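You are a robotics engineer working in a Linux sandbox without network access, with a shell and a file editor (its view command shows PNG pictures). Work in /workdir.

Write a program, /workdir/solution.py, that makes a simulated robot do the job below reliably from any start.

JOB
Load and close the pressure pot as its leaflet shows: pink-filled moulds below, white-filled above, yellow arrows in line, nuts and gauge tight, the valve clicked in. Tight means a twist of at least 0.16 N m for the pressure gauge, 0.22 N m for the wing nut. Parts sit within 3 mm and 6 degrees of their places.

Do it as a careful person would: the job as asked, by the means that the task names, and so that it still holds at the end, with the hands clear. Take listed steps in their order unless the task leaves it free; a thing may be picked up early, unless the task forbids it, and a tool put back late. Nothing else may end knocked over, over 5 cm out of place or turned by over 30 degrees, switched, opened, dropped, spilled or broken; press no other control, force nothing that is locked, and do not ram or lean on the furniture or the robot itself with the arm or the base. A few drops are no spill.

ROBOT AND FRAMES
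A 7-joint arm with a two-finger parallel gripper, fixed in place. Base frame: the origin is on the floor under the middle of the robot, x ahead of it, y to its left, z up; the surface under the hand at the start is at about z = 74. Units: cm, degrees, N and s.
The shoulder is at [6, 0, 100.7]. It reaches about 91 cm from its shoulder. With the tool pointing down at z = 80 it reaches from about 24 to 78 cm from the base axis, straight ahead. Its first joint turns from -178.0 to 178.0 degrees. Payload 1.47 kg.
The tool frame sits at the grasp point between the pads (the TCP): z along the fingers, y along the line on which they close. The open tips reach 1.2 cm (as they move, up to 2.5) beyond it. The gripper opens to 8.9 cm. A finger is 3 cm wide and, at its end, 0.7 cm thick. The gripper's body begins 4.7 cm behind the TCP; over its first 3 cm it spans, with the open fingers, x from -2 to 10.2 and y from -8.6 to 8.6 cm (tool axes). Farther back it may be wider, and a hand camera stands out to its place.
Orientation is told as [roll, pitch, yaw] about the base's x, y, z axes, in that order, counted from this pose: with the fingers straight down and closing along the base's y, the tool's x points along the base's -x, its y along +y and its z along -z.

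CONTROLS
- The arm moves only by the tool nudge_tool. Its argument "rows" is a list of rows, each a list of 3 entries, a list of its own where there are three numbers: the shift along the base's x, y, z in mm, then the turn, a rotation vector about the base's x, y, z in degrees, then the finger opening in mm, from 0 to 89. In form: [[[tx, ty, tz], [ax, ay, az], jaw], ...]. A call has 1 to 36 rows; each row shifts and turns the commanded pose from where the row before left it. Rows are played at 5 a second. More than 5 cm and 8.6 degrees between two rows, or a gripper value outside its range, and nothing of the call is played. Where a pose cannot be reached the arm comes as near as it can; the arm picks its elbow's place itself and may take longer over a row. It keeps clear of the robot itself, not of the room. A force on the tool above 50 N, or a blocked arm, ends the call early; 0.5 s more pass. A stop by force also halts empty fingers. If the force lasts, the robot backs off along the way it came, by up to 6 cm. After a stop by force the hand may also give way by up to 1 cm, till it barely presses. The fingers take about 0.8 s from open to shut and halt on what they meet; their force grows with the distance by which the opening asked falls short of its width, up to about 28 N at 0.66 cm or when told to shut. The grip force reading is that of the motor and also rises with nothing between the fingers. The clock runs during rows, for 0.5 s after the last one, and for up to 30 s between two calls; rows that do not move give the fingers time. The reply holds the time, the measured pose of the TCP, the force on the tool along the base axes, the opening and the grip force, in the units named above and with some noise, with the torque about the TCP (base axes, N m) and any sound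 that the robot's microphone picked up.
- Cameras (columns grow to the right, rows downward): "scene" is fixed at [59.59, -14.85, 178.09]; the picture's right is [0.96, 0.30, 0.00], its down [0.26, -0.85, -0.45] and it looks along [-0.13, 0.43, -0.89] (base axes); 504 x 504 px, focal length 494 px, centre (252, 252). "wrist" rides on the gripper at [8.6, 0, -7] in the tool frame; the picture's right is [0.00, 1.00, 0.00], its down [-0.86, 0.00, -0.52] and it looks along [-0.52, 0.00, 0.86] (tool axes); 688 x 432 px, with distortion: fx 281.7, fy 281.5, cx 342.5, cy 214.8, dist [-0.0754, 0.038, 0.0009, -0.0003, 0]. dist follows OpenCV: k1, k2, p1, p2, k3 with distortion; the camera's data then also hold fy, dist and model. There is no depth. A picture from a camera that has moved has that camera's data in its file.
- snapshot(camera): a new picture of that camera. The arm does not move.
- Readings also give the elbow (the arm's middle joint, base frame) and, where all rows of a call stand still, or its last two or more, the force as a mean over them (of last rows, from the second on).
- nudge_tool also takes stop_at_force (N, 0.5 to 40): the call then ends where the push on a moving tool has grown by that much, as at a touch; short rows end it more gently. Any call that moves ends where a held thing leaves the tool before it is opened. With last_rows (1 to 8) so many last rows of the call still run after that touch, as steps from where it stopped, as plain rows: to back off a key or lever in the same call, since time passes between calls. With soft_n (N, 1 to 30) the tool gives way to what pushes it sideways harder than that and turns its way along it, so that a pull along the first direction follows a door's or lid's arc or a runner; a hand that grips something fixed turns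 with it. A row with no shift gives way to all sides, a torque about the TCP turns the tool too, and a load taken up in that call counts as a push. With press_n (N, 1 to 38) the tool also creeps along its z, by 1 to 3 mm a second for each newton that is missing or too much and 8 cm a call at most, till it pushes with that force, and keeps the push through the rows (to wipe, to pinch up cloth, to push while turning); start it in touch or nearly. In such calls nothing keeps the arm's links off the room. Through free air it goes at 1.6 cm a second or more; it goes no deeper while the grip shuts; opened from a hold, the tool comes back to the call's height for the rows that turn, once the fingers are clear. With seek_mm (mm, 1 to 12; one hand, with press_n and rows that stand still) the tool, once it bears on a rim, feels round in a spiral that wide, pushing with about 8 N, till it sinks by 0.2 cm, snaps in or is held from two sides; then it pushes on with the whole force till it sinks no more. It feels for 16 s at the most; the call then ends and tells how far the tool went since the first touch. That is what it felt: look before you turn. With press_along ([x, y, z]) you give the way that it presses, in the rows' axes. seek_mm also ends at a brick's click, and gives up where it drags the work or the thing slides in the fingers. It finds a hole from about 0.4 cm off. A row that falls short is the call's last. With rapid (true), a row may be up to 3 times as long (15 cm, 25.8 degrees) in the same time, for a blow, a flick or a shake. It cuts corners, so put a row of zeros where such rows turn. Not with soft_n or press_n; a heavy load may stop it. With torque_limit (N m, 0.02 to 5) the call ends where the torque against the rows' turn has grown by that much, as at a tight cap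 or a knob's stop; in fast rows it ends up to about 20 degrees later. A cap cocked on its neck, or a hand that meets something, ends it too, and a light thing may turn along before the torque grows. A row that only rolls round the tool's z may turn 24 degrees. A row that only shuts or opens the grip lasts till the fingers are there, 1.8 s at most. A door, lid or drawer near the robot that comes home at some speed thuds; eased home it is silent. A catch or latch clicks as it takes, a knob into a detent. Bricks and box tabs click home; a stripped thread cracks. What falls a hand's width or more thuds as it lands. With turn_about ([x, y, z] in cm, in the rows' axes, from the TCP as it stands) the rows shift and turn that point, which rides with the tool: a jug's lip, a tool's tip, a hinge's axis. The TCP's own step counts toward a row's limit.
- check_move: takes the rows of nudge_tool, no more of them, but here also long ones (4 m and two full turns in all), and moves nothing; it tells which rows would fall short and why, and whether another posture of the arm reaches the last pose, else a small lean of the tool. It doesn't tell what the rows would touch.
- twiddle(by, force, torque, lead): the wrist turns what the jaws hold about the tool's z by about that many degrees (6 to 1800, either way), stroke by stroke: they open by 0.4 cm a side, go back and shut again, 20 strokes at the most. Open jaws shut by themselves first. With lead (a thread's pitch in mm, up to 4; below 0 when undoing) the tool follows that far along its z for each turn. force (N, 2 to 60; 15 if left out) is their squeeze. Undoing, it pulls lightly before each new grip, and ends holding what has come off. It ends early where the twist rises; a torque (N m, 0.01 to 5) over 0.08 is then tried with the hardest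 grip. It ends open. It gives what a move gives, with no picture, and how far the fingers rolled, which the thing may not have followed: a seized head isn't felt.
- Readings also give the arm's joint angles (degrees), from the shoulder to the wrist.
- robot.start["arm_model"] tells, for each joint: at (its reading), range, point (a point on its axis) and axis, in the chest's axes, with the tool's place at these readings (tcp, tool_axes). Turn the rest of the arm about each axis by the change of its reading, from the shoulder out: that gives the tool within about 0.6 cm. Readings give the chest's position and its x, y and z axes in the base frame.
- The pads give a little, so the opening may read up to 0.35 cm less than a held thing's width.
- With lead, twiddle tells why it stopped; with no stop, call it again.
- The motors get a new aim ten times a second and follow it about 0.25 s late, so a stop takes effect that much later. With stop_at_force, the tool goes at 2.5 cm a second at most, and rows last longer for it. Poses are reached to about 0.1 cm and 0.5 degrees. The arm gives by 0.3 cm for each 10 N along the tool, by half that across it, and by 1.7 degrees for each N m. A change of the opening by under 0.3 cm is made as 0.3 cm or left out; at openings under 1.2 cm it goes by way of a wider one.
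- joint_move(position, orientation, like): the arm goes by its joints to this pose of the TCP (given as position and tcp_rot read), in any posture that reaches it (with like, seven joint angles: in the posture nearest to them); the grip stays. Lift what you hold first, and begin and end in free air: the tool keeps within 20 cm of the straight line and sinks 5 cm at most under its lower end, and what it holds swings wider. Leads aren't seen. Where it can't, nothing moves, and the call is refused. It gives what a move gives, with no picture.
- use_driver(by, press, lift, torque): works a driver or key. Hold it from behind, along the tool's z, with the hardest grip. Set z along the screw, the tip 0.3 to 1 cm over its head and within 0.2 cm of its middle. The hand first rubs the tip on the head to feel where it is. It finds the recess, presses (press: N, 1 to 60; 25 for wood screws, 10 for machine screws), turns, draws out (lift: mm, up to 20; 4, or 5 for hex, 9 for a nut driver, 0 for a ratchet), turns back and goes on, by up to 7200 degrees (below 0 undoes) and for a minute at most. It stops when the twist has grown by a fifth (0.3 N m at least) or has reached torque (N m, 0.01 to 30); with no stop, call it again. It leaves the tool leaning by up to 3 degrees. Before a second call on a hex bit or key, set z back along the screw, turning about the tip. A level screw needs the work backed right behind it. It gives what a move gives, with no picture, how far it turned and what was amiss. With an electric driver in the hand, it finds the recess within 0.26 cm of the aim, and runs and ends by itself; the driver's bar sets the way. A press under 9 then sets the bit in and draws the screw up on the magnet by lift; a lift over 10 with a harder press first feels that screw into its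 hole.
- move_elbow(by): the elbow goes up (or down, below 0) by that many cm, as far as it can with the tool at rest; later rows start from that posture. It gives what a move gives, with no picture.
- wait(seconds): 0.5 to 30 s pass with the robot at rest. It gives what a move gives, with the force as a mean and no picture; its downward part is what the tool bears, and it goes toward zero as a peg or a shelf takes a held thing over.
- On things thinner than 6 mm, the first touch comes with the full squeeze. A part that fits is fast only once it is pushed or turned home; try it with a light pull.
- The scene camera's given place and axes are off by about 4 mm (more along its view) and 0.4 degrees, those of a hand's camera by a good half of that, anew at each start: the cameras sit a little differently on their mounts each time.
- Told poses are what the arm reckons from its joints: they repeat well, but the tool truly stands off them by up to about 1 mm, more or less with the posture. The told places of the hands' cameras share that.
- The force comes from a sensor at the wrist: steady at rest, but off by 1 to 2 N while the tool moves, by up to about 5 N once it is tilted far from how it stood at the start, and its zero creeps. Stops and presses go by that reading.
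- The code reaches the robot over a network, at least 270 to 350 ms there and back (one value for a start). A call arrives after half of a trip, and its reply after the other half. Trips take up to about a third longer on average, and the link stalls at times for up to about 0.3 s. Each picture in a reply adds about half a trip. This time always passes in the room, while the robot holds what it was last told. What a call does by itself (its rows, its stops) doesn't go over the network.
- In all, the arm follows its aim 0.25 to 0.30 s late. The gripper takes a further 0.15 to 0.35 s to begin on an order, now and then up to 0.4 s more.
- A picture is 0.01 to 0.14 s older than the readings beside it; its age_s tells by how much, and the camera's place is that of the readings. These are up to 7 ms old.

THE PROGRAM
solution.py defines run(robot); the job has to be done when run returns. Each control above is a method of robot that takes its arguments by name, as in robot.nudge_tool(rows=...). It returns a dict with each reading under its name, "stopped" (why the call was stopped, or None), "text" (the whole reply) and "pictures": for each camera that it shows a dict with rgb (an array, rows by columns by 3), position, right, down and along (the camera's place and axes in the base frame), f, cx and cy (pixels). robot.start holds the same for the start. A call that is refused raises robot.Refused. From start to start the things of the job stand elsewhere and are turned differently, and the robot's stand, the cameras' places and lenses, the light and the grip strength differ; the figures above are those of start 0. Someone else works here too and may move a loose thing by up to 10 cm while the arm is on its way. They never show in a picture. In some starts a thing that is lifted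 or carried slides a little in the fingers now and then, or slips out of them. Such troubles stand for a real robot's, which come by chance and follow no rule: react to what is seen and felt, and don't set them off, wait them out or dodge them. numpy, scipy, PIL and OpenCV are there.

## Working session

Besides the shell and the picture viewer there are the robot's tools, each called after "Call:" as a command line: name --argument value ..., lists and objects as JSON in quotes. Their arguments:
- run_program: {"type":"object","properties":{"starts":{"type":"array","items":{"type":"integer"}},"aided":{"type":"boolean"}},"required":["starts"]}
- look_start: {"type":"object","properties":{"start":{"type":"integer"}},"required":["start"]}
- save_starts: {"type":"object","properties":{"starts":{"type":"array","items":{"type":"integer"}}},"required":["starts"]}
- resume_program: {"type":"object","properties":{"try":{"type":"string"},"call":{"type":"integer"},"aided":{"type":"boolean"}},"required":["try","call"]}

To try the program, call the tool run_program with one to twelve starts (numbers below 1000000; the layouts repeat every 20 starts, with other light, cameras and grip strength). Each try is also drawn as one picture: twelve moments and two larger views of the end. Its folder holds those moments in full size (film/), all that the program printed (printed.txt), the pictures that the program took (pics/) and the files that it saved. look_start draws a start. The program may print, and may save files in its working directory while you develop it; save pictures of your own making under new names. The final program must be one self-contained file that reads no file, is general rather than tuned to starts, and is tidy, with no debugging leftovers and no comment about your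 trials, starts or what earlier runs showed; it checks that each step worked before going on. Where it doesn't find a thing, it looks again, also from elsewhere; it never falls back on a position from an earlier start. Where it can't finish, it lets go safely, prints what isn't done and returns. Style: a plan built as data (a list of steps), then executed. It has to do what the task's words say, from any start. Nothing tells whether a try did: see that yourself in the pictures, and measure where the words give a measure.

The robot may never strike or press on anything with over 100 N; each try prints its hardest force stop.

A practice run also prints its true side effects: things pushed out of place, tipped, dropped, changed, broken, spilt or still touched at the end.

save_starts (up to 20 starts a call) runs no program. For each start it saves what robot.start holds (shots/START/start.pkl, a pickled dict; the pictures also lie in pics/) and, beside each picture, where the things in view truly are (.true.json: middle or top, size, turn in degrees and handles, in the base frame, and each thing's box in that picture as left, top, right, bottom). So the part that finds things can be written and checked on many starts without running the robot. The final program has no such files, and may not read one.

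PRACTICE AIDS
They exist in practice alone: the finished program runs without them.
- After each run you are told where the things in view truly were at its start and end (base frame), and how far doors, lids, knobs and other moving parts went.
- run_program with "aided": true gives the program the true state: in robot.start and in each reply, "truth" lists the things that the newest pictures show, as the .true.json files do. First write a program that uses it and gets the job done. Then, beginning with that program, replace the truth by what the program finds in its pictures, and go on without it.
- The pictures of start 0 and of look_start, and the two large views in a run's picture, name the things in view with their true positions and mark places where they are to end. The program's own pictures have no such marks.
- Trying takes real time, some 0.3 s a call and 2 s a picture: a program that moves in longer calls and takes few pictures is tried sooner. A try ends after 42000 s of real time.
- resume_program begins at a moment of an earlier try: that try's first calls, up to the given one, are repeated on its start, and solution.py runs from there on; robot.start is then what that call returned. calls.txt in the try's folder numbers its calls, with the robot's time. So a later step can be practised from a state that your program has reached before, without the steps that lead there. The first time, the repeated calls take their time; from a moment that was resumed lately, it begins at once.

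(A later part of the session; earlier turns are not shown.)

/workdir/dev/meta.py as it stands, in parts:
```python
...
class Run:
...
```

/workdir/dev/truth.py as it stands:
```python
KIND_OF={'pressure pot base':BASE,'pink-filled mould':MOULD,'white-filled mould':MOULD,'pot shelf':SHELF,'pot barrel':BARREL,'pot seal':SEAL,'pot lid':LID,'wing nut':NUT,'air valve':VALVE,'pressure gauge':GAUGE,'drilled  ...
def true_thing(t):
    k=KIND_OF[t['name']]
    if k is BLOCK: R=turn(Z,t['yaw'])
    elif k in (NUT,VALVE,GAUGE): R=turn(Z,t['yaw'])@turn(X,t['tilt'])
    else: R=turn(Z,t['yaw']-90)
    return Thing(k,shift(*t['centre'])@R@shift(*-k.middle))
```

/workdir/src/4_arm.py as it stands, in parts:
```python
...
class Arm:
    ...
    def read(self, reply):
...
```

```bash
cd /workdir; dev/lg 020 22 22 | cut -c1-120; dev/lg 020 23 23 c | grep -v "joint\|fit#" | cut -c1-170 | grep -A9 "j0 {sf4}" | grep "sf4\|press_n\|TROUB"; dev/lg 020 24 24 | cut -c1-120;  dev/lg 020 25 25 c | grep -v joint | sed -E 's/^   c//; s/nudge //' | cut -c1-110 | tail -42
```

```text
STEP 22 put the valve in its port call 1144 t2229 cpu8
 = locate (17.86 52.07 75.10) pink0.00 err(-.04 -.03 0 0)
 = next_carry cost7.0 w2.2 final1 tilt 30>60
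  fit#16 pick valve [1154] s1.00 n91 d(.01 .08 0) (0 0 -.1) err(-.02 .06 0 0)
 > fit_in valve
  fit#17 sight valve [1161] s0.85 n41 d(-.03 .02 .03) (.1 .2 .1) err(0 -.07 .10 0)
  fit#18 sight valve [1161] s0.83 n42 d(-.06 .03 .03) (.2 .7 .2) err(-.04 -.05 .10 0)
  fit#19 sight valve [1165] s0.42 n42 d(-.01 .01 .02) (-.2 -.3 0) err(-.01 0 0 0)
  fit#20 sight valve [1165] s0.43 n81 d(.04 -.11 -.50) (-14.3 -8.1 .1) err(.04 -.12 -.52 0)
  fit#21 track_pot lid [1165] s0.98 n179 d(-.05 -.06 0) (0 0 -.1) err(-.10 -.03 -.03 .19)
 = lower .48
 > feel_in
 = feel_in False .03
  fit#22 sight valve [1170] s0.43 n45 d(-.01 .02 .04) (-1.2 -.7 0) err(-.03 .06 -.04 0)
  fit#23 sight valve [1170] s0.59 n66 d(.15 -.32 .08) (-18.1 -9.8 -.3) err(.13 -.27 0 0)
  fit#24 track_pot lid [1170] s0.96 n181 d(.03 0 0) (0 0 0) err(-.07 -.03 -.03 .19)
  fit#25 sight valve [1172] s0.50 n46 d(-.02 .02 .05) (-1.5 -.9 0) err(-.04 .11 -.05 0)
  fit#26 sight valve [1172] s0.79 n62 d(.12 -.20 -.01) (-16.0 -9.4 .1) err(.10 -.12 -.11 0)
  fit#27 track_pot lid [1172] s0.97 n179 d(0 .01 0) (0 0 0) err(-.07 -.03 -.03 .17)
 = lower .67
 > feel_in
 = feel_in True .17
  fit#28 track_pot lid [1182, 1184] s0.85 n379 d(-.04 .04 0) (0 0 .1) err(-.11 .01 -.03 .22)
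  fit#29 inspect valve [1182, 1184] s0.76 n186 d(.02 -.09 -.07) (-8.3 -4.0 .5) err(-.06 0 -.08 0)
 = inspect s0.76 tilt7.8
 = confirm off(-.12 .22 .10)
   c1188 2335s nudge 11r (-.2 -.4 -16.1) 0° j0 {sf4} > (49.88 36.42 90.96) F(-.2 .4 .6) Tz0.02 w0.00 STOPF6
   c1189 2338s nudge 12r (0 0 0) 0° j0 {'press_n': 15} > (50.24 36.50 90.87) F(0 -1.0 14.8) Tz0.02 w0.00  
   c1190 2341s nudge 12r (0 0 0) 0° j0 {'press_n': 26} > (50.50 36.47 90.74) F(-.8 -3.6 25.4) Tz0.04 w0.00  
   c1191 2344s nudge 12r (0 0 0) 0° j0 {'press_n': 38} > (50.50 36.47 90.72) F(-5.7 -7.6 37.4) Tz0.06 w0.00  
!! TROUBLE the valve did not click
   c1202 2366s nudge 12r (.5 -.2 -16.5) 0° j0 {sf4} > (49.87 36.44 90.83) F(-.5 .2 .8) Tz0.02 w0.00 STOPF8
   c1203 2369s nudge 12r (0 0 0) 0° j0 {'press_n': 15} > (50.17 36.56 90.81) F(-.7 -1.4 15.4) Tz0.01 w0.00  
   c1204 2372s nudge 12r (0 0 0) 0° j0 {'press_n': 26} > (50.42 36.55 90.70) F(-1.0 -4.1 27.1) Tz0.05 w0.00  
   c1205 2376s nudge 12r (0 0 0) 0° j0 {'press_n': 38} > (50.42 36.55 90.68) F(-5.7 -7.8 37.8) Tz0.06 w0.00  
!! TROUBLE the valve did not click
   c1216 2397s nudge 12r (-.2 -.2 -16.6) 0° j0 {sf4} > (49.92 36.43 90.84) F(-.2 .1 .8) Tz0.01 w0.00 STOPF8
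   c1217 2400s nudge 12r (0 0 0) 0° j0 {'press_n': 15} > (50.22 36.52 90.82) F(0 -1.0 15.0) Tz0.01 w0.00  
   c1218 2403s nudge 12r (0 0 0) 0° j0 {'press_n': 26} > (50.48 36.51 90.72) F(-.4 -3.6 25.6) Tz0.06 w0.00  
   c1219 2407s nudge 12r (0 0 0) 0° j0 {'press_n': 38} > (50.49 36.51 90.70) F(-5.5 -7.8 37.6) Tz0.08 w0.00  
!! TROUBLE the valve did not click
   c1230 2429s nudge 12r (-.2 -.5 -16.5) 0° j0 {sf4} > (49.91 36.41 90.85) F(-.1 .5 .6) Tz0.03 w0.00 STOPF8
   c1231 2432s nudge 12r (0 0 0) 0° j0 {'press_n': 15} > (50.25 36.56 90.80) F(.1 -1.0 14.9) Tz0.02 w0.00  
   c1232 2435s nudge 12r (0 0 0) 0° j0 {'press_n': 26} > (50.54 36.46 90.69) F(-.6 -3.9 26.8) Tz0.06 w0.00  
   c1233 2438s nudge 12r (0 0 0) 0° j0 {'press_n': 38} > (50.58 36.46 90.66) F(-4.1 -8.1 38.4) Tz0.08 w0.00  
!! TROUBLE the valve did not click
   c1244 2460s nudge 11r (-.1 0 -15.6) 0° j0 {sf4} > (49.88 36.48 90.89) F(0 .2 .7) Tz0.03 w0.00 STOPF8
   c1245 2463s nudge 12r (0 0 0) 0° j0 {'press_n': 15} > (50.24 36.45 90.77) F(.7 -1.8 14.2) Tz0.01 w0.00  
   c1246 2465s nudge 12r (0 0 0) 0° j0 {'press_n': 26} > (50.40 36.49 90.30) F(.1 .1 .6) Tz0.01 w0.00 stopped in row 5: the force on the tool passed its limit at 50 N (th
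STEP 24 put the gauge in its port call 1247 t2466 cpu12
 = locate (65.91 32.03 75.85) pink0.00 err(-.09 .03 .05 0)
 = next_carry cost3.7 w4.1 final1 tilt 0>0
  fit#35 pick gauge [1256] s0.85 n160 d(.05 .02 0) (0 0 0) err(-.04 .05 .05 0)
 > fit_in gauge
  fit#36 sight gauge [1262] s0.86 n108 d(-.04 -.07 .01) (-.2 -.2 0) err(-.01 -.07 .03 0)
  fit#37 sight gauge [1262] s0.86 n109 d(-.06 -.15 -.05) (-.9 -.3 0) err(-.03 -.15 -.03 0)
  fit#38 sight gauge [1266] s0.88 n106 d(.02 -.07 .01) (-.3 -.1 0) err(.04 -.02 -.01 0)
  fit#39 sight gauge [1266] s0.88 n107 d(.03 -.12 -.03) (-.6 -.3 0) err(.05 -.07 -.05 0)
  fit#40 track_pot lid [1266] s0.97 n86 d(.03 -.01 0) (0 0 -.1) err(-.06 .03 -.03 .19)
 = lower .21
 > feel_in
 = feel_in False .12
  fit#41 track_pot lid [1275, 1277] s0.94 n255 d(-.04 0 0) (0 0 .2) err(0 .03 -.03 .35)
  fit#42 inspect gauge [1275, 1277] s0.77 n320 d(-.06 .07 .07) (-1.2 1.1 -.7) err(-.08 .06 .05 0)
 = inspect s0.77 tilt0.9
 = confirm off(-.01 0 .20)
STEP 25 screw the gauge tight call 1277 t2534 cpu14
 = clamp tilt 0 arc 340..640
 > screw gauge
1279 2540s 1r (0 0 0) 0° j52  > (43.33 42.88 91.99) F(-.5 0 0) Tz0.02 w5.20  
1280 2541s 1r (0 -.2 -7.1) 0° j52  > (43.36 42.84 91.27) F(-.3 -.1 .1) Tz0.02 w5.20  
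1281 2543s 7r (-.3 .2 -24.9) 0° j52 {sf8} > (43.32 42.87 88.74) F(-.2 .1 .1) Tz0.02 w5.20  
1282 2545s 1r (0 0 0) 0° j0  > (43.36 42.79 88.78) F(.3 -2.4 .4) Tz0.02 w4.16  
1283 2550s 15r (0 0 -.8) 300° j0 {tl0.12} > (43.37 42.77 88.69) F(-.3 -2.3 2.4) Tz0.05 w4.16  
 = stroke 300° T0.01
1284 2551s 1r (0 0 0) 0° j52  > (43.36 42.89 88.59) F(-.3 .1 .1) Tz0.02 w5.15  
1285 2555s 15r (0 0 0) 300° j52  > (43.30 42.84 88.61) F(-.2 0 -.1) Tz0.02 w5.15  
1286 2557s 1r (0 0 0) 0° j0  > (43.32 42.79 88.63) F(0 -2.3 .6) Tz0.03 w4.16  
1287 2561s 15r (0 0 -.8) 300° j0 {tl0.12} > (43.37 42.76 88.53) F(.1 -2.6 2.1) Tz0.06 w4.16  
 = stroke 300° T0.01
1288 2563s 1r (0 0 0) 0° j52  > (43.32 42.83 88.48) F(-.1 .2 0) Tz0.00 w5.15  
1289 2567s 15r (0 0 0) 300° j52  > (43.32 42.87 88.46) F(-.4 .1 0) Tz0.02 w5.15  
1290 2569s 1r (0 0 0) 0° j0  > (43.34 42.81 88.47) F(-.1 -2.4 .7) Tz0.03 w4.16  
1291 2572s 10r (0 0 -.6) 200° j0 {tl0.12} > (43.38 42.81 88.37) F(2.3 -.8 1.8) Tz0.05 w4.16  
 = stroke 200° T0.01
1292 2574s 1r (0 0 0) 0° j52  > (43.32 42.87 88.36) F(-.2 .1 .2) Tz0.02 w5.15  
1293 2576s 10r (0 0 0) 200° j52  > (43.31 42.88 88.34) F(-.3 .3 .2) Tz0.02 w5.15  
1294 2578s 1r (0 0 0) 0° j0  > (43.35 42.80 88.37) F(0 -2.4 .5) Tz0.03 w4.16  
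1295 2586s 36r (0 0 -.3) 107° j0 {tl0.12} > (43.37 42.83 88.34) F(-.3 .1 .3) Tz0.05 w4.16  
1296 2594s 36r (0 0 -.3) 107° j0 {tl0.12} > (43.40 42.82 88.30) F(3.4 .6 0) Tz0.05 w4.16  
1297 2599s 29r (0 0 -.2) 86° j0 {tl0.12} > (43.40 42.81 88.29) F(.1 -1.5 .1) Tz-.09 w4.16 STOPT16
1298 2600s 1r (-1.0 .6 2.0) 2° j0  > (43.40 42.81 88.29) F(4.0 .4 -3.9) Tz0.20 w4.16  
1299 2601s 1r (0 0 0) 2° j0  > (43.40 42.80 88.29) F(4.1 .3 -3.8) Tz0.21 w4.16  
1300 2602s 1r (0 0 0) 2° j0  > (43.40 42.81 88.29) F(3.9 .4 -3.8) Tz0.22 w4.16  
1301 2603s 1r (0 0 0) 2° j0  > (43.40 42.81 88.29) F(3.8 .5 -3.8) Tz0.23 w4.16  
1302 2604s 1r (0 0 0) 2° j0  > (43.40 42.81 88.29) F(3.7 .5 -3.7) Tz0.25 w4.16  
1303 2605s 1r (0 0 0) 2° j0  > (43.40 42.80 88.29) F(3.5 .5 -3.8) Tz0.26 w4.16  
1304 2606s 1r (0 0 0) 2° j0  > (43.40 42.80 88.29) F(3.5 .5 -3.7) Tz0.30 w4.16  
 = stroke 271° T0.25
1305 2608s 1r (0 0 0) 0° j52  > (43.40 42.81 88.29) F(-.3 .3 .1) Tz0.03 w5.25  
1306 2610s 4r (0 0 32.0) 0° j52  > (43.26 42.82 91.71) F(-.1 .3 .1) Tz0.02 w5.25  
 = screw True 1071
```

```bash
cd /workdir; sed -n 1,22p runs/012_start0/log.txt | cut -c1-210; cat <<'E' | dev/v
exec(open('/workdir/dev/meta.py').read())
R=Run('020')
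for n in (1188,1189,1190,1191,1244,1245,1246):
    o=R.M['calls'][n][2]; print(n,o['position'],o['tcp_rot'],o['ft_force'],o['ft_torque'],o['joint angles'])
print(R.M['calls'][1246][2]['text'][-520:])
for n in (1168,1174,1175,1176,1269,1270,1271):
    if n in R.M['calls']:
        o=R.M['calls'][n][2]; print(n,R.M['calls'][n][1].keys(),o['position'],o['ft_force'],o['stopped'],[l for l in o['text'].split('\n') if 'went' in l])
for n,p in R.M['pics'].items():
    for t in p['truth']:
        if t['name']=='air valve' and n>1160 and n<1260: print(n,t['centre'],t.get('tilt'),end=' | ')
E
```

```text
air valve [65.8, 33.7, 96.1] -17.0 90
2 jm 582.3 [42.84,53.21,98.03] e[0.03,0.03,0.03] 0.23 F[-0.2,-0.2,-1.0] T[0.01,-0.06,0.02] w2.17/27.8 
3 go 583.7 [42.86,53.14,90.13] e[0.05,-0.04,-0.0] 0.34 F[-0.4,-0.2,-1.1] T[0.0,-0.1,0.04] w2.17/27.7 
air valve [44.3, 51.9, 88.0] 125.0 1
6 go 587.8 [42.83,53.23,89.33] e[0.02,0.05,1.0] 0.29 F[-0.4,-0.1,0.5] T[-0.03,-0.08,0.03] w2.17/28.2 ["stopped in row 13: the force on the tool changed by as much as was asked; the commanded pose now lies on th
air valve [44.2, 52.0, 87.2] 125.0 1
9 raw 600.6 [42.79,52.96,88.77]  F[-0.1,-0.5,1.5] T[-0.06,-0.07,0.01] w2.17/28.3 ['the tool went since the first touch: [-0.02,-0.28,-0.37]','stopped in row 3: it sank and bears again,or is held from two sides;
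air valve [44.1, 51.8, 86.7] 123.0 7
11 raw 604.9 [42.83,53.11,88.2]  F[-1.5,-3.0,19.5] T[-0.41,-0.27,-0.03] w2.17/27.6 ['heard: snap']
air valve [44.2, 51.9, 86.2] 123.0 6
13 raw 609.1 [42.92,53.32,86.79]  F[-3.9,-5.8,35.4] T[-0.66,-0.03,0.05] w2.17/28.0 
air valve [44.2, 52.0, 86.0] 123.0 1
16 go 611.1 [42.94,53.32,86.99] e[0.02,0.0,-1.0] 0.22 F[0.0,-1.4,3.0] T[-0.06,0.05,0.0] w2.17/28.3 ["stopped in row 2: the force on the tool changed by as much as was asked; the commanded pose now lies on the r
17 grip 612.5 [42.93,53.38,86.97]  F[0.3,-0.6,3.1] T[-0.02,-0.01,0.07] w3.53/0.1 
18 go 613.9 [41.67,54.38,91.43] e[-0.05,0.05,-0.11] 0.10 F[-0.3,-0.2,-0.6] T[0.0,-0.08,0.03] w3.53/0.0 
air valve [44.2, 52.0, 86.3] 123.0 1
pot lid [47.4, 48.8, 84.8] 136.0 2
21 go 616.0 [41.71,54.41,96.85] e[0.04,0.03,-0.15] 0.10 F[0.2,-0.3,-0.8] T[0.01,-0.04,0.02] w3.53/0.0 
22 jm 618.4 [59.54,40.33,97.0] e[0.04,0.0,0.0] 0.00 F[0.3,0.3,-0.1] T[-0.05,0.03,0.0] w3.53/0.1 
23 go 620.9 [62.7,42.68,81.66] e[0.05,-0.02,0.1] 0.14 F[0.0,0.3,-0.4] T[-0.05,0.0,0.0] w3.53/0.1 
24 grip 623.3 [62.69,42.7,81.56]  F[0.2,0.4,-0.2] T[-0.07,0.03,0.0] w5.81/0.1 
26 go 624.7 [63.08,42.68,79.61] e[0.43,-0.02,1.05] 1.39 F[1.0,-4.0,11.7] T[0.7,0.52,0.15] w5.89/1.4 
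1188 [49.88, 36.42, 90.96] [-0.1, 0.0, -74.9] [-0.2, 0.4, 0.6] [-0.07, -0.02, 0.02] [39.8, 22.1, -0.1, 97.6, 0.0, 60.4, -65.4]
1189 [50.24, 36.5, 90.87] [0.7, 0.3, -74.6] [0.0, -1.0, 14.8] [-0.16, -0.02, 0.02] [39.5, 22.2, 0.0, 97.8, 0.0, 59.3, -65.9]
1190 [50.5, 36.47, 90.74] [1.1, 0.5, -74.7] [-0.8, -3.6, 25.4] [-0.25, 0.03, 0.04] [39.3, 22.4, 0.0, 97.9, 0.0, 58.6, -65.9]
1191 [50.5, 36.47, 90.72] [1.2, 0.4, -74.7] [-5.7, -7.6, 37.4] [-0.42, 0.21, 0.06] [39.3, 22.4, 0.1, 97.9, -0.1, 58.5, -65.9]
1244 [49.88, 36.48, 90.89] [-0.1, -0.4, -74.4] [0.0, 0.2, 0.7] [-0.04, 0.01, 0.03] [39.2, 22.3, 0.7, 97.3, -0.6, 60.6, -65.4]
1245 [50.24, 36.45, 90.77] [0.6, -0.3, -74.6] [0.7, -1.8, 14.2] [-0.21, 0.03, 0.01] [39.1, 22.5, 0.7, 97.5, -0.9, 59.7, -65.2]
1246 [50.4, 36.49, 90.3] [0.9, -0.3, -74.9] [0.1, 0.1, 0.6] [-0.02, 0.05, 0.01] [39.0, 22.7, 0.7, 98.0, -1.2, 58.6, -64.8]
, 20.35]
ft_torque: [-0.02, 0.05, 0.01]
grip_width: 0.0
gripper_force: 21.1
joint angles: [39.0, 22.7, 0.7, 98.0, -1.2, 58.6, -64.8]
elbow: [18.51, 10.2, 125.69]
joints allow a turn about the tool's z of: [270.0, -120.0]
chest position: [-0.01, -0.01, 100.69]
chest axes: [[1.0, 0.0, 0.0], [0.0, 1.0, 0.0], [0.0, 0.0, 1.0]]
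heard: snap
stops so far: 1, the hardest at 50 N
stopped in row 5: the force on the tool passed its limit at 50 N (the readings are from after the stop); the commanded pose is now the measured one
1168 dict_keys(['rows', 'press_n', 'seek_mm', 'press_along']) [50.68, 35.06, 87.64] [-4.9, -4.4, 8.0] None ['the tool went since the first touch: [-0.16, 0.29, -0.43]']
1174 dict_keys(['rows', 'stop_at_force']) [50.87, 34.67, 88.17] [-0.5, -0.9, -0.5] stopped in row 4: the force on the tool changed by as much as was asked; the commanded pose now lies on the row's line, as far along as the tool got []
1175 dict_keys(['rows', 'press_n', 'seek_mm', 'press_along']) [50.69, 35.01, 87.62] [-0.6, -1.1, -1.0] stopped in row 5: it sank and bears again, or is held from two sides; the commanded pose is now the measured one ['the tool went since the first touch: [-0.18, 0.37, -0.54]']
1176 dict_keys(['rows']) [50.69, 35.01, 87.63] [-0.9, -1.0, -0.8] None []
1269 dict_keys(['rows', 'press_n', 'seek_mm', 'press_along']) [43.34, 42.84, 88.79] [4.9, 2.3, 2.8] None ['the tool went since the first touch: [-0.03, -0.02, -0.07]']
1270 dict_keys(['rows', 'stop_at_force']) [43.34, 42.84, 88.8] [0.4, 0.0, -0.4] stopped in row 3: the force on the tool changed by as much as was asked; the commanded pose now lies on the row's line, as far along as the tool got []
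1271 dict_keys(['rows']) [43.34, 42.84, 88.8] [-0.1, 0.1, 0.1] None []
1161 [17.9, 52.2, 77.0] 91 | 1165 [49.9, 36.4, 87.9] 2 | 1170 [49.9, 36.6, 87.5] 10 | 1172 [49.9, 36.3, 88.0] 10 | 1182 [49.8, 36.6, 86.5] 8 | 1184 [49.8, 36.6, 86.5] 8 | 1196 [49.8, 36.5, 86.4] 8 | 1198 [49.8, 36.5, 86.4] 8 | 1210 [49.8, 36.5, 86.4] 8 | 1212 [49.8, 36.5, 86.4] 8 | 1224 [49.8, 36.5, 86.4] 7 | 1226 [49.8, 36.5, 86.4] 7 | 1238 [49.7, 36.5, 86.4] 9 | 1240 [49.7, 36.5, 86.4] 9 | 1251 [49.9, 36.4, 85.9] 0 | 1256 [49.9, 36.4, 85.9] 0 | 
```

```bash
cd /workdir && wc -l src/*.py && cat src/1_geometry.py src/2_shapes.py src/3_parts.py
```

```text
  116 src/1_geometry.py
  140 src/2_shapes.py
  171 src/3_parts.py
  129 src/4_arm.py
  325 src/5_vision.py
  130 src/6_room.py
   92 src/7_planner.py
  212 src/8_scene.py
  160 src/9_hand.py
  166 src/a_fasten.py
  170 src/b_job.py
 1811 total
"""Load and close the pressure pot.

Poses are 4x4 matrices in the robot's base frame, in centimetres and degrees. Each part has one
shape description, from which the program finds it in pictures and keeps the hand clear of it.
The job itself is the list PLAN at the end of the file.
"""
from collections import namedtuple
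from copy import copy
from functools import lru_cache

import cv2
import numpy as np
from scipy.ndimage import binary_fill_holes, distance_transform_edt, map_coordinates
from scipy.spatial.transform import Rotation

TABLE = 74.0
X, Y, Z = np.eye(3)


class Trouble(Exception):
    """A step did not work as intended."""


# ---------------------------------------------------------------- geometry

def shift(x=0.0, y=0.0, z=0.0):
    """A translation; the arguments may be arrays."""
    x, y, z = np.broadcast_arrays(x, y, z)
    pose = np.tile(np.eye(4), x.shape + (1, 1))
    pose[..., :3, 3] = np.stack([x, y, z], -1)
    return pose


def spin(vector):
    """A rotation by a rotation vector, or by each of several."""
    vector = np.asarray(vector, float)
    pose = np.tile(np.eye(4), vector.shape[:-1] + (1, 1))
    turned = Rotation.from_rotvec(vector.reshape(-1, 3), degrees=True).as_matrix()
    pose[..., :3, :3] = turned.reshape(vector.shape[:-1] + (3, 3))
    return pose


def turn(axis, angle):
    return spin(np.multiply.outer(angle, axis))


def small_move(values):
    """The pose for three shifts and three turns."""
    return shift(*values[:3]) @ spin(values[3:])


def inverse(pose):
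    return np.linalg.inv(pose)


def place_of(pose):
    return pose[..., :3, 3]


def rotation_vector(pose):
    return Rotation.from_matrix(pose[..., :3, :3]).as_rotvec(degrees=True)


def carry(pose, points):
    """Points (n, 3) taken along by a pose, or by each of several."""
    return points @ np.swapaxes(pose[..., :3, :3], -1, -2) + pose[..., None, :3, 3]


def raised(pose, height):
    return shift(z=height) @ pose


def turned_in_place(pose, vector):
    """The pose turned about its own origin by a rotation vector in base axes."""
    result = spin(vector) @ pose
    result[..., :3, 3] = place_of(pose)
    return result


def between(start, end, count):
    """Evenly spaced poses from start (left out) to end."""
    share = np.arange(1, count + 1)[:, None] / count
    poses = spin(share * rotation_vector(end @ inverse(start))) @ start
    poses[:, :3, 3] = place_of(start) + share * (place_of(end) - place_of(start))
    return poses


def length(vector):
    return np.linalg.norm(vector, axis=-1)


def unit(vector):
    return vector / np.maximum(length(vector), 1e-9)[..., None]


def apart(one, other):
    return length(place_of(one) - place_of(other))


def angle_between(one, other):
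    return np.degrees(np.arccos(np.clip(np.sum(unit(one) * unit(other), -1), -1, 1)))


def heading(vector):
    return np.degrees(np.arctan2(vector[..., 1], vector[..., 0]))


def wrapped(angle, period=360):
    return (angle + period / 2) % period - period / 2


def grid(*axes):
    """All combinations of the given values, one flat array for each axis."""
    return [values.ravel() for values in np.meshgrid(*axes, indexing='ij')]


# ---------------------------------------------------------------- shapes

def circle(radius, x=0.0, y=0.0):
    angles = np.linspace(0, 2 * np.pi, 24 if radius < 1.5 else 72, endpoint=False)
    return np.c_[x + radius * np.cos(angles), y + radius * np.sin(angles)]


def oval(half_x, half_y, x=0.0, power=3.25):
    rays = circle(2.0) * np.sqrt([half_x, half_y])
    size = np.sum(np.abs(rays / [half_x, half_y]) ** power, 1) ** (1 / power)
    return rays / size[:, None] + [x, 0]


def egg(half_x, half_y, x, y):
    cosine, sine = circle(1.0).T
    return np.c_[x + half_x * cosine, y + half_y * sine * (1 - 0.22 * cosine)]


def rectangle(x0, x1, half_y):
    return np.array([[x0, -half_y], [x1, -half_y], [x1, half_y], [x0, half_y]], float)


def arrow(tail, point):
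    return np.array([[tail, -2.25], [point, 0], [tail, 2.25]])


def along_outline(outline, spacing):
    """Points along a closed outline, and the index of the side that each lies on."""
    sides = np.roll(outline, -1, 0) - outline
    counts = np.ceil(length(sides) / spacing).astype(int)
    side = np.repeat(np.arange(len(outline)), counts)
    share = np.concatenate([(np.arange(n) + 0.5) / n for n in counts])
    return outline[side] + share[:, None] * sides[side], side


def outward_normals(outline):
    sides = np.roll(outline, -1, 0) - outline
    return unit(np.c_[sides[:, 1], -sides[:, 0]])


def inside(outline, points):
    """Which points lie in a convex, anticlockwise outline."""
    normals = outward_normals(outline)
    return np.all(points @ normals.T <= np.sum(outline * normals, 1) + 1e-6, 1)


class Solid:
    """A prism from z0 to z1, perhaps with a hole through it.

    `edge` names the picture channel in which it is brighter than its surroundings;
    `flat` says that only its top face shows so.
    """

    def __init__(self, outline, z0, z1, colour=None, edge=None, hole=None, flat=False, frame=np.eye(4)):
        self.outline, self.hole, self.frame = np.array(outline, float), hole, frame
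        self.z0, self.z1, self.colour, self.edge, self.flat = z0, z1, colour, edge, flat or z1 - z0 < 0.05
        self.ring = hole is not None and np.ptp(hole[:, 0]) > 3

    def covers(self, points):
        covered = inside(self.outline, points)
        return covered if self.hole is None else covered & ~inside(self.hole, points)

    def blocks(self, points, camera):
        """Which of the points the solid hides from the camera, if its hole is left aside."""
        points, camera = carry(inverse(self.frame), points), carry(inverse(self.frame), camera[None])
        sides = outward_normals(self.outline)
        normals = np.vstack([np.c_[sides, np.zeros(len(sides))], Z, -Z])
        room = np.r_[np.sum(self.outline * sides, 1), self.z1, -self.z0] - 0.03 - points @ normals.T
        slope = (camera - points) @ normals.T
        meeting = room / np.where(np.abs(slope) < 1e-9, 1e-9, slope)
        return np.where(slope < 0, meeting, 0).max(1, initial=0) < np.where(slope >= 0, meeting, 1).min(1)

    def convex_pieces(self):
        """The corners of convex pieces that make up the solid."""
        flats = [self.outline]
        if self.ring:
            flats = [np.vstack([np.roll(line, -first, 0)[:4] for line in (self.outline, self.hole)])
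                     for first in range(0, len(self.hole), 3)]
        return [carry(self.frame, np.vstack([np.c_[flat, np.full(len(flat), z)] for z in (self.z0, self.z1)])) for flat in flats]

    def skin(self, spacing):
        """Points all over the surface."""
        low, high = self.outline.min(0), self.outline.max(0)
        face = np.c_[tuple(grid(*[np.arange(a + spacing / 2, b, spacing) for a, b in zip(low, high)]))]
        face = face[self.covers(face)]
        rim = [along_outline(line, spacing)[0] for line in (self.outline, self.hole) if line is not None]
        rim = np.vstack(rim + [self.outline])
        if len(self.outline) > 12:
            rim = rim[np.unique(np.round(rim / spacing * 1.5), axis=0, return_index=True)[1]]
        levels = np.linspace(self.z0, self.z1, int((self.z1 - self.z0) / spacing) + 2)
        layers = [(face, self.z0), (face, self.z1)] + [(rim, z) for z in levels]
        return carry(self.frame, np.vstack([np.c_[flat, np.full(len(flat), z)] for flat, z in layers]))


def skin_of(solids, spacing):
    return np.vstack([solid.skin(spacing) for solid in solids])


# ---------------------------------------------------------------- the hand

HAND_DOWN = np.diag([-1.0, 1.0, -1.0, 1.0])
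CAMERA = shift(8.6, 0, -7) @ turn(Y, -31.1) @ turn(Z, 90)
PAD_HALF = 1.55
WIDE_OPEN = 8.9


def tip_reach(opening):
    """How far the fingertips stand beyond the TCP; they swing on an arc."""
    return np.sqrt(5.5 ** 2 - (opening / 2 - 0.9) ** 2) - 3.0


def slab(profile, half_x, side=1):
    """A piece of the hand, from its (y, z) profile and half thickness."""
    points = np.array(profile, float) * [side, 1]
    return Solid(cv2.convexHull(points.astype(np.float32))[:, 0], -half_x, half_x, frame=spin(unit(X + Y + Z) * 120))


def finger_solids(opening):
    y, z = opening / 2, tip_reach(opening)
    pieces = [([(y, z), (y + 0.7, z), (y + 0.7, z - 4.1), (y, z - 4.1)], PAD_HALF),
              ([(y + 0.7, z - 1.0), (y + 1.25, z - 1.1), (y + 1.4, z - 4.6), (y + 0.3, z - 4.6)], 0.95),
              ([(y + 1.3, z - 3.2), (y + 3.3, z - 5.5), (5.3 + 0.84 * y, -4.7 - 0.5 * y), (5.3 + 0.84 * y, -9.6),
                (1.5, -7.6), (y + 0.3, z - 4.6)], 1.5)]
    return [slab(profile, half, side) for profile, half in pieces for side in (1, -1)]


BODY = [Solid(oval(2.6, 5.0), -7.0, -4.6), Solid(oval(3.4, 5.2), -11.0, -7.0), Solid(circle(4.3), -21.0, -11.0),
        Solid(rectangle(-5.5, -2.5, 1.8), -12.0, -8.0), Solid(rectangle(3.0, 9.5, 1.5), -12.5, -9.5),
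        Solid(rectangle(-1.4, 1.4, 1.3), -2.8, 0.2, frame=CAMERA)]


@lru_cache(None)
def hand_skin(opening):
    """Points all over the hand, closest on the fingertips."""
    fingers = finger_solids(opening)
    points = skin_of(fingers[4:] + BODY, 0.8)
    points = points[np.unique(np.round(points / 0.9), axis=0, return_index=True)[1]]
    return np.vstack([skin_of(fingers[:4], 0.6), points])


# ---------------------------------------------------------------- the parts

Grip = namedtuple('Grip', 'pose width opening squeeze cost final')
"""A way to hold a part: the tool's pose in the part's frame, the jaws' openings, and whether it serves to fit it."""

UPRIGHT = np.eye(4)
ALL_ROUND = range(0, 360, 15)


def pinches(point, width, opening, yaws, tilts, reach, rest=UPRIGHT, squeeze=0.0, cost=0.0, final=True, offset=0.0):
    """Grips from above on a resting part, with the fingertips `reach` lower than the pinched point.

    At yaw 0 the jaws close along y; a tilt above 0 leans the hand so that its camera comes on top.
    """
    grips = []
    for yaw, tilt in zip(*grid(yaws, tilts)):
        sine, cosine = abs(np.sin(np.radians(tilt))), np.cos(np.radians(tilt))
        depth = min(reach / (sine + cosine), PAD_HALF)
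        on_pad = shift(np.sign(tilt) * (PAD_HALF - depth) + offset, 0, depth - tip_reach(width))
        pose = inverse(rest) @ shift(*point) @ turn(Z, yaw) @ turn(Y, tilt) @ HAND_DOWN @ on_pad
        grips.append(Grip(pose, width, opening, squeeze, cost + abs(tilt) / (60 if tilt > 0 else 40), final))
    return grips


def wall_pinches(radius, height, width, opening, reach):
    grips = pinches((0, radius, height), width, opening, (0, 180), (0, 20, 40), reach)
    return [grip._replace(pose=turn(Z, yaw) @ grip.pose, final=grip.cost < 0.5) for yaw in ALL_ROUND for grip in grips]


class Kind:
    """A kind of thing. Its origin is the middle of its underside as assembled, with z up.

    `rests` are the ways in which it may lie on the table, `stages` those in which it can be put down,
    and `period` is the turn about z after which it is the same again (0: any).
    """

    def __init__(self, name, solids, grips=(), period=360, rests=(UPRIGHT,), stages=None):
        self.name, self.solids, self.grips, self.period = name, solids, grips, period
        self.rests, self.stages = rests, stages or rests
        self.skin = skin_of(solids, 0.15)
        self.rough_skin = skin_of(solids, 0.7)
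        self.middle = (self.skin.min(0) + self.skin.max(0)) / 2
        self.radius = length(self.skin - self.middle).max()
        self.small = self.radius < 3.5


STUDS = [(5.8, 7.8), (-5.8, -7.8), (-5.8, 7.8), (5.8, -7.8)]
PLATE_TOP, DISC_TOP, STUD_TOP, SHELF_TOP, LID_TOP, PORT_TOP = 1.05, 1.72, 10.8, 3.0, 0.5, 1.95
TRAY_X, PORT_Y = 3.3, 4.6
LEGS = [(x, y) for x in (1.6, -1.6) for y in (5.7, -5.7)]


def tray_rims(z):
    return [Solid(oval(2.36, 4.56, x), z, z + 0.3, 'black', 'dark', oval(2.1, 4.3, x)) for x in (TRAY_X, -TRAY_X)]


def lying(height, angle=90):
    return shift(z=height) @ turn(X, angle)


BASE = Kind(
    'base',
    [Solid(rectangle(-8, 9.2, 9.2), 0, PLATE_TOP, 'blue', 'blue', flat=True),
     Solid(arrow(7.76, 9.17), PLATE_TOP, PLATE_TOP + 0.02, 'yellow', 'yellow'),
     Solid(circle(6.9), PLATE_TOP, DISC_TOP, 'grey')] + tray_rims(DISC_TOP)
    + [Solid(circle(0.74, x, y), DISC_TOP, DISC_TOP + 0.3, 'black', 'dark', circle(0.44, x, y)) for x, y in LEGS]
    + [Solid(circle(0.4, x, y), PLATE_TOP, STUD_TOP) for x, y in STUDS])
FILLS = (1.9, -1.9)
ACROSS = dict(width=3.85, opening=4.7, yaws=(90, 270), squeeze=3.45)


def mould_solids(bottom):
    return ([Solid(oval(1.88, 4.11, power=3.55), bottom, 1.52, 'magenta', 'magenta')]
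            + [Solid(side * egg(1.55, 1.35, 0.09, 1.9), 1.53, 1.56, 'fill', 'green') for side in (1, -1)])


MOULD_IN_TRAY = Kind('mould', mould_solids(0.35))
MOULD = Kind(
    'mould', mould_solids(0),
    [grip for y in (0, 2.5, -2.5) for grip in pinches((0, y, 1.1), tilts=(0, 15, 30), reach=0.6, cost=abs(y) / 5, **ACROSS)]
    + pinches((0, 0, 1.0), tilts=(-25, 30, 45), reach=0.8, final=False, **ACROSS)
    + pinches((0, 0, 1.0), 8.25, WIDE_OPEN, (0, 180), (0, 20, 40), 0.8, squeeze=7.8, cost=2, final=False), 180)
SHELF = Kind(
    'shelf',
    [Solid(circle(6.6), SHELF_TOP - 0.3, SHELF_TOP, 'white', 'blue', flat=True),
     Solid(circle(0.62), SHELF_TOP, 5.7, 'black', 'dark')] + tray_rims(SHELF_TOP)
    + [Solid(circle(0.35, x, y), 0, SHELF_TOP - 0.3) for x, y in LEGS],
    pinches((0, 0, 4.9), 1.25, 3.0, ALL_ROUND, (0, 15, 30), 1.2), 180)
BARREL = Kind(
    'barrel', [Solid(circle(7.6), 0, 7.5, 'glass', 'glass', circle(7.0))], wall_pinches(7.25, 6.6, 0.72, 2.2, 1.0), 0)
SEAL = Kind(
    'seal', [Solid(circle(8.2), 0, 1.08, 'red', 'red', circle(6.88), flat=True)], wall_pinches(7.5, 0.7, 1.42, 2.8, 0.55), 0)
LID = Kind(
    'lid',
    [Solid(rectangle(-8, 8, 9.2), 0, LID_TOP, 'blue', 'blue', flat=True),
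     Solid(arrow(6.52, 7.93), LID_TOP, LID_TOP + 0.02, 'yellow', 'yellow'),
     Solid(circle(1.18), LID_TOP, 2.8, 'black', 'yellow')]
    + [Solid(circle(0.9, 0, y), LID_TOP, PORT_TOP, 'brass', 'yellow', circle(0.38, 0, y), True) for y in (PORT_Y, -PORT_Y)]
    + [Solid(circle(0.48, x, y), LID_TOP - 0.02, LID_TOP, None, 'yellow') for x, y in STUDS],
    pinches((0, 0, 2.0), 2.37, 3.8, ALL_ROUND, (0, 15, 30), 1.2))
WING = np.array([(0.66, 0.28), (1.67, 0.73), (1.88, 1.85), (1.74, 2.1), (1.5, 2.19), (1.05, 2.18), (0.66, 1.33)])
NUT_FLAT, NUT_PROPPED, VALVE_FLAT, GAUGE_FLAT = lying(0.78), lying(1.25, 120), lying(1.1), lying(2.1)
NUT = Kind(
    'wing nut',
    [Solid(circle(0.75), 0, 1.2, 'steel', 'shiny', circle(0.4))]
    + [Solid(WING, -0.17, 0.17, 'steel', 'shiny', frame=turn(Z, yaw) @ turn(X, 90)) for yaw in (0, 180)],
    pinches((0, 0, 0.8), 1.55, 3.0, (0, 180), (0,), 0.55) + pinches((0, 0, 0.8), 1.55, 3.0, (0, 180), (15, 30), 0.6)
    + pinches((0, -1.85, 0.8), 3.8, 5.0, (90, 270), (-25, 0, 20, 35, 48, 60), 0.67, NUT_FLAT, final=False)
    + pinches((0, -1.1, 0.8), 2.2, 3.6, (0, 180), (0,), 0.67, NUT_FLAT, cost=0.7, final=False)
    + pinches((0, -1.65, 0.36), 3.8, 5.0, (90, 270), (-20, 0, 20), 0.23, NUT_PROPPED, cost=1.5, final=False),
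    180, (UPRIGHT, NUT_FLAT, NUT_PROPPED), (UPRIGHT, NUT_FLAT))
VALVE = Kind(
    'valve',
    [Solid(circle(0.35), 0, 1.05, 'brass', 'yellow'), Solid(circle(0.86), 1.05, 2.3, 'brass', 'yellow'),
     Solid(circle(1.08), 2.3, 3.85, 'red', 'red')],
    pinches((0, -3.05, 1.1), 2.17, 3.6, (90, 270), (-30, -15, 0, 15, 30, 45, 58), 0.95, VALVE_FLAT)
    + pinches((0, -1.95, 1.1), 3.9, 5.1, (0, 180), (0, 20, 35, 50), 0.95, VALVE_FLAT, cost=0.7, final=False),
    0, (VALVE_FLAT,))
GAUGE = Kind(
    'gauge',
    [Solid(circle(0.35), 0, 0.9, None, 'yellow'), Solid(circle(0.65), 0.9, 1.8, 'brass'),
     Solid(circle(2.1), 1.8, 3.68, 'black', 'dark'), Solid(circle(1.86), 3.68, 3.7, 'white', 'light')],
    pinches((0, 0, 2.9), 4.12, 5.4, ALL_ROUND, (0, 15, 30, 45), 1.0)
    + pinches((0, -2.75, 2.1), 4.12, 5.4, (90, 270), (-30, -15, 0, 15, 30, 45, 58), 1.1, GAUGE_FLAT, cost=0.3),
    0, (UPRIGHT, GAUGE_FLAT), (GAUGE_FLAT,))
BLOCK = Kind('drilled block', [Solid(rectangle(-6, 6, 2.5), 0, 1.8, 'wood', 'wood')], period=180)
LEAFLET = Kind('leaflet', [Solid(rectangle(0, 30, 21), 0, 0.04, 'white', 'paper', frame=turn(Y, -62))])


class Seat:
    """A part's place in the pot, told from the part in the seat `support`.

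    `depth` is how far the part goes down between close neighbours; `any_yaw` lets it be turned any way.
    """

    def __init__(self, kind, support, place, depth, any_yaw=False, pink=False):
        self.kind, self.support, self.place, self.depth, self.pink = kind, support, shift(*place), depth, pink
        self.period = 0 if any_yaw else kind.period


BASE_SEAT = Seat(BASE, None, (0, 0, 0), 0)
LOWER_TRAYS = [Seat(MOULD, BASE_SEAT, (x, 0, DISC_TOP), 0.3, pink=True) for x in (-TRAY_X, TRAY_X)]
SHELF_SEAT = Seat(SHELF, BASE_SEAT, (0, 0, DISC_TOP), 0.3)
UPPER_TRAYS = [Seat(MOULD, SHELF_SEAT, (x, 0, SHELF_TOP), 0.3) for x in (-TRAY_X, TRAY_X)]
BARREL_SEAT = Seat(BARREL, BASE_SEAT, (0, 0, 1.15), 5.2)
SEAL_SEAT = Seat(SEAL, BASE_SEAT, (0, 0, 7.95), 0.7)
LID_SEAT = Seat(LID, BASE_SEAT, (0, 0, 9.12), 1.7)
NUT_SEATS = [Seat(NUT, LID_SEAT, (x, y, 1.36), 0.35, any_yaw=True) for x, y in STUDS]
VALVE_PORT = Seat(VALVE, LID_SEAT, (0, PORT_Y, 1.33), 0.6)
GAUGE_PORT = Seat(GAUGE, LID_SEAT, (0, -PORT_Y, 1.33), 0.6)


class Thing:
    """One thing on the table. `seat` is set once it sits in the pot."""

    def __init__(self, kind, pose=None):
        self.kind, self.pose, self.seat, self.pinkness, self.turned = kind, pose, None, 0.0, 0.0

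    @property
    def middle(self):
        return carry(self.pose, self.kind.middle[None])[0]

    @property
    def lowest(self):
        return carry(self.pose, self.kind.skin)[:, 2].min()

    @property
    def pink(self):
        return self.pinkness > 0.25
```

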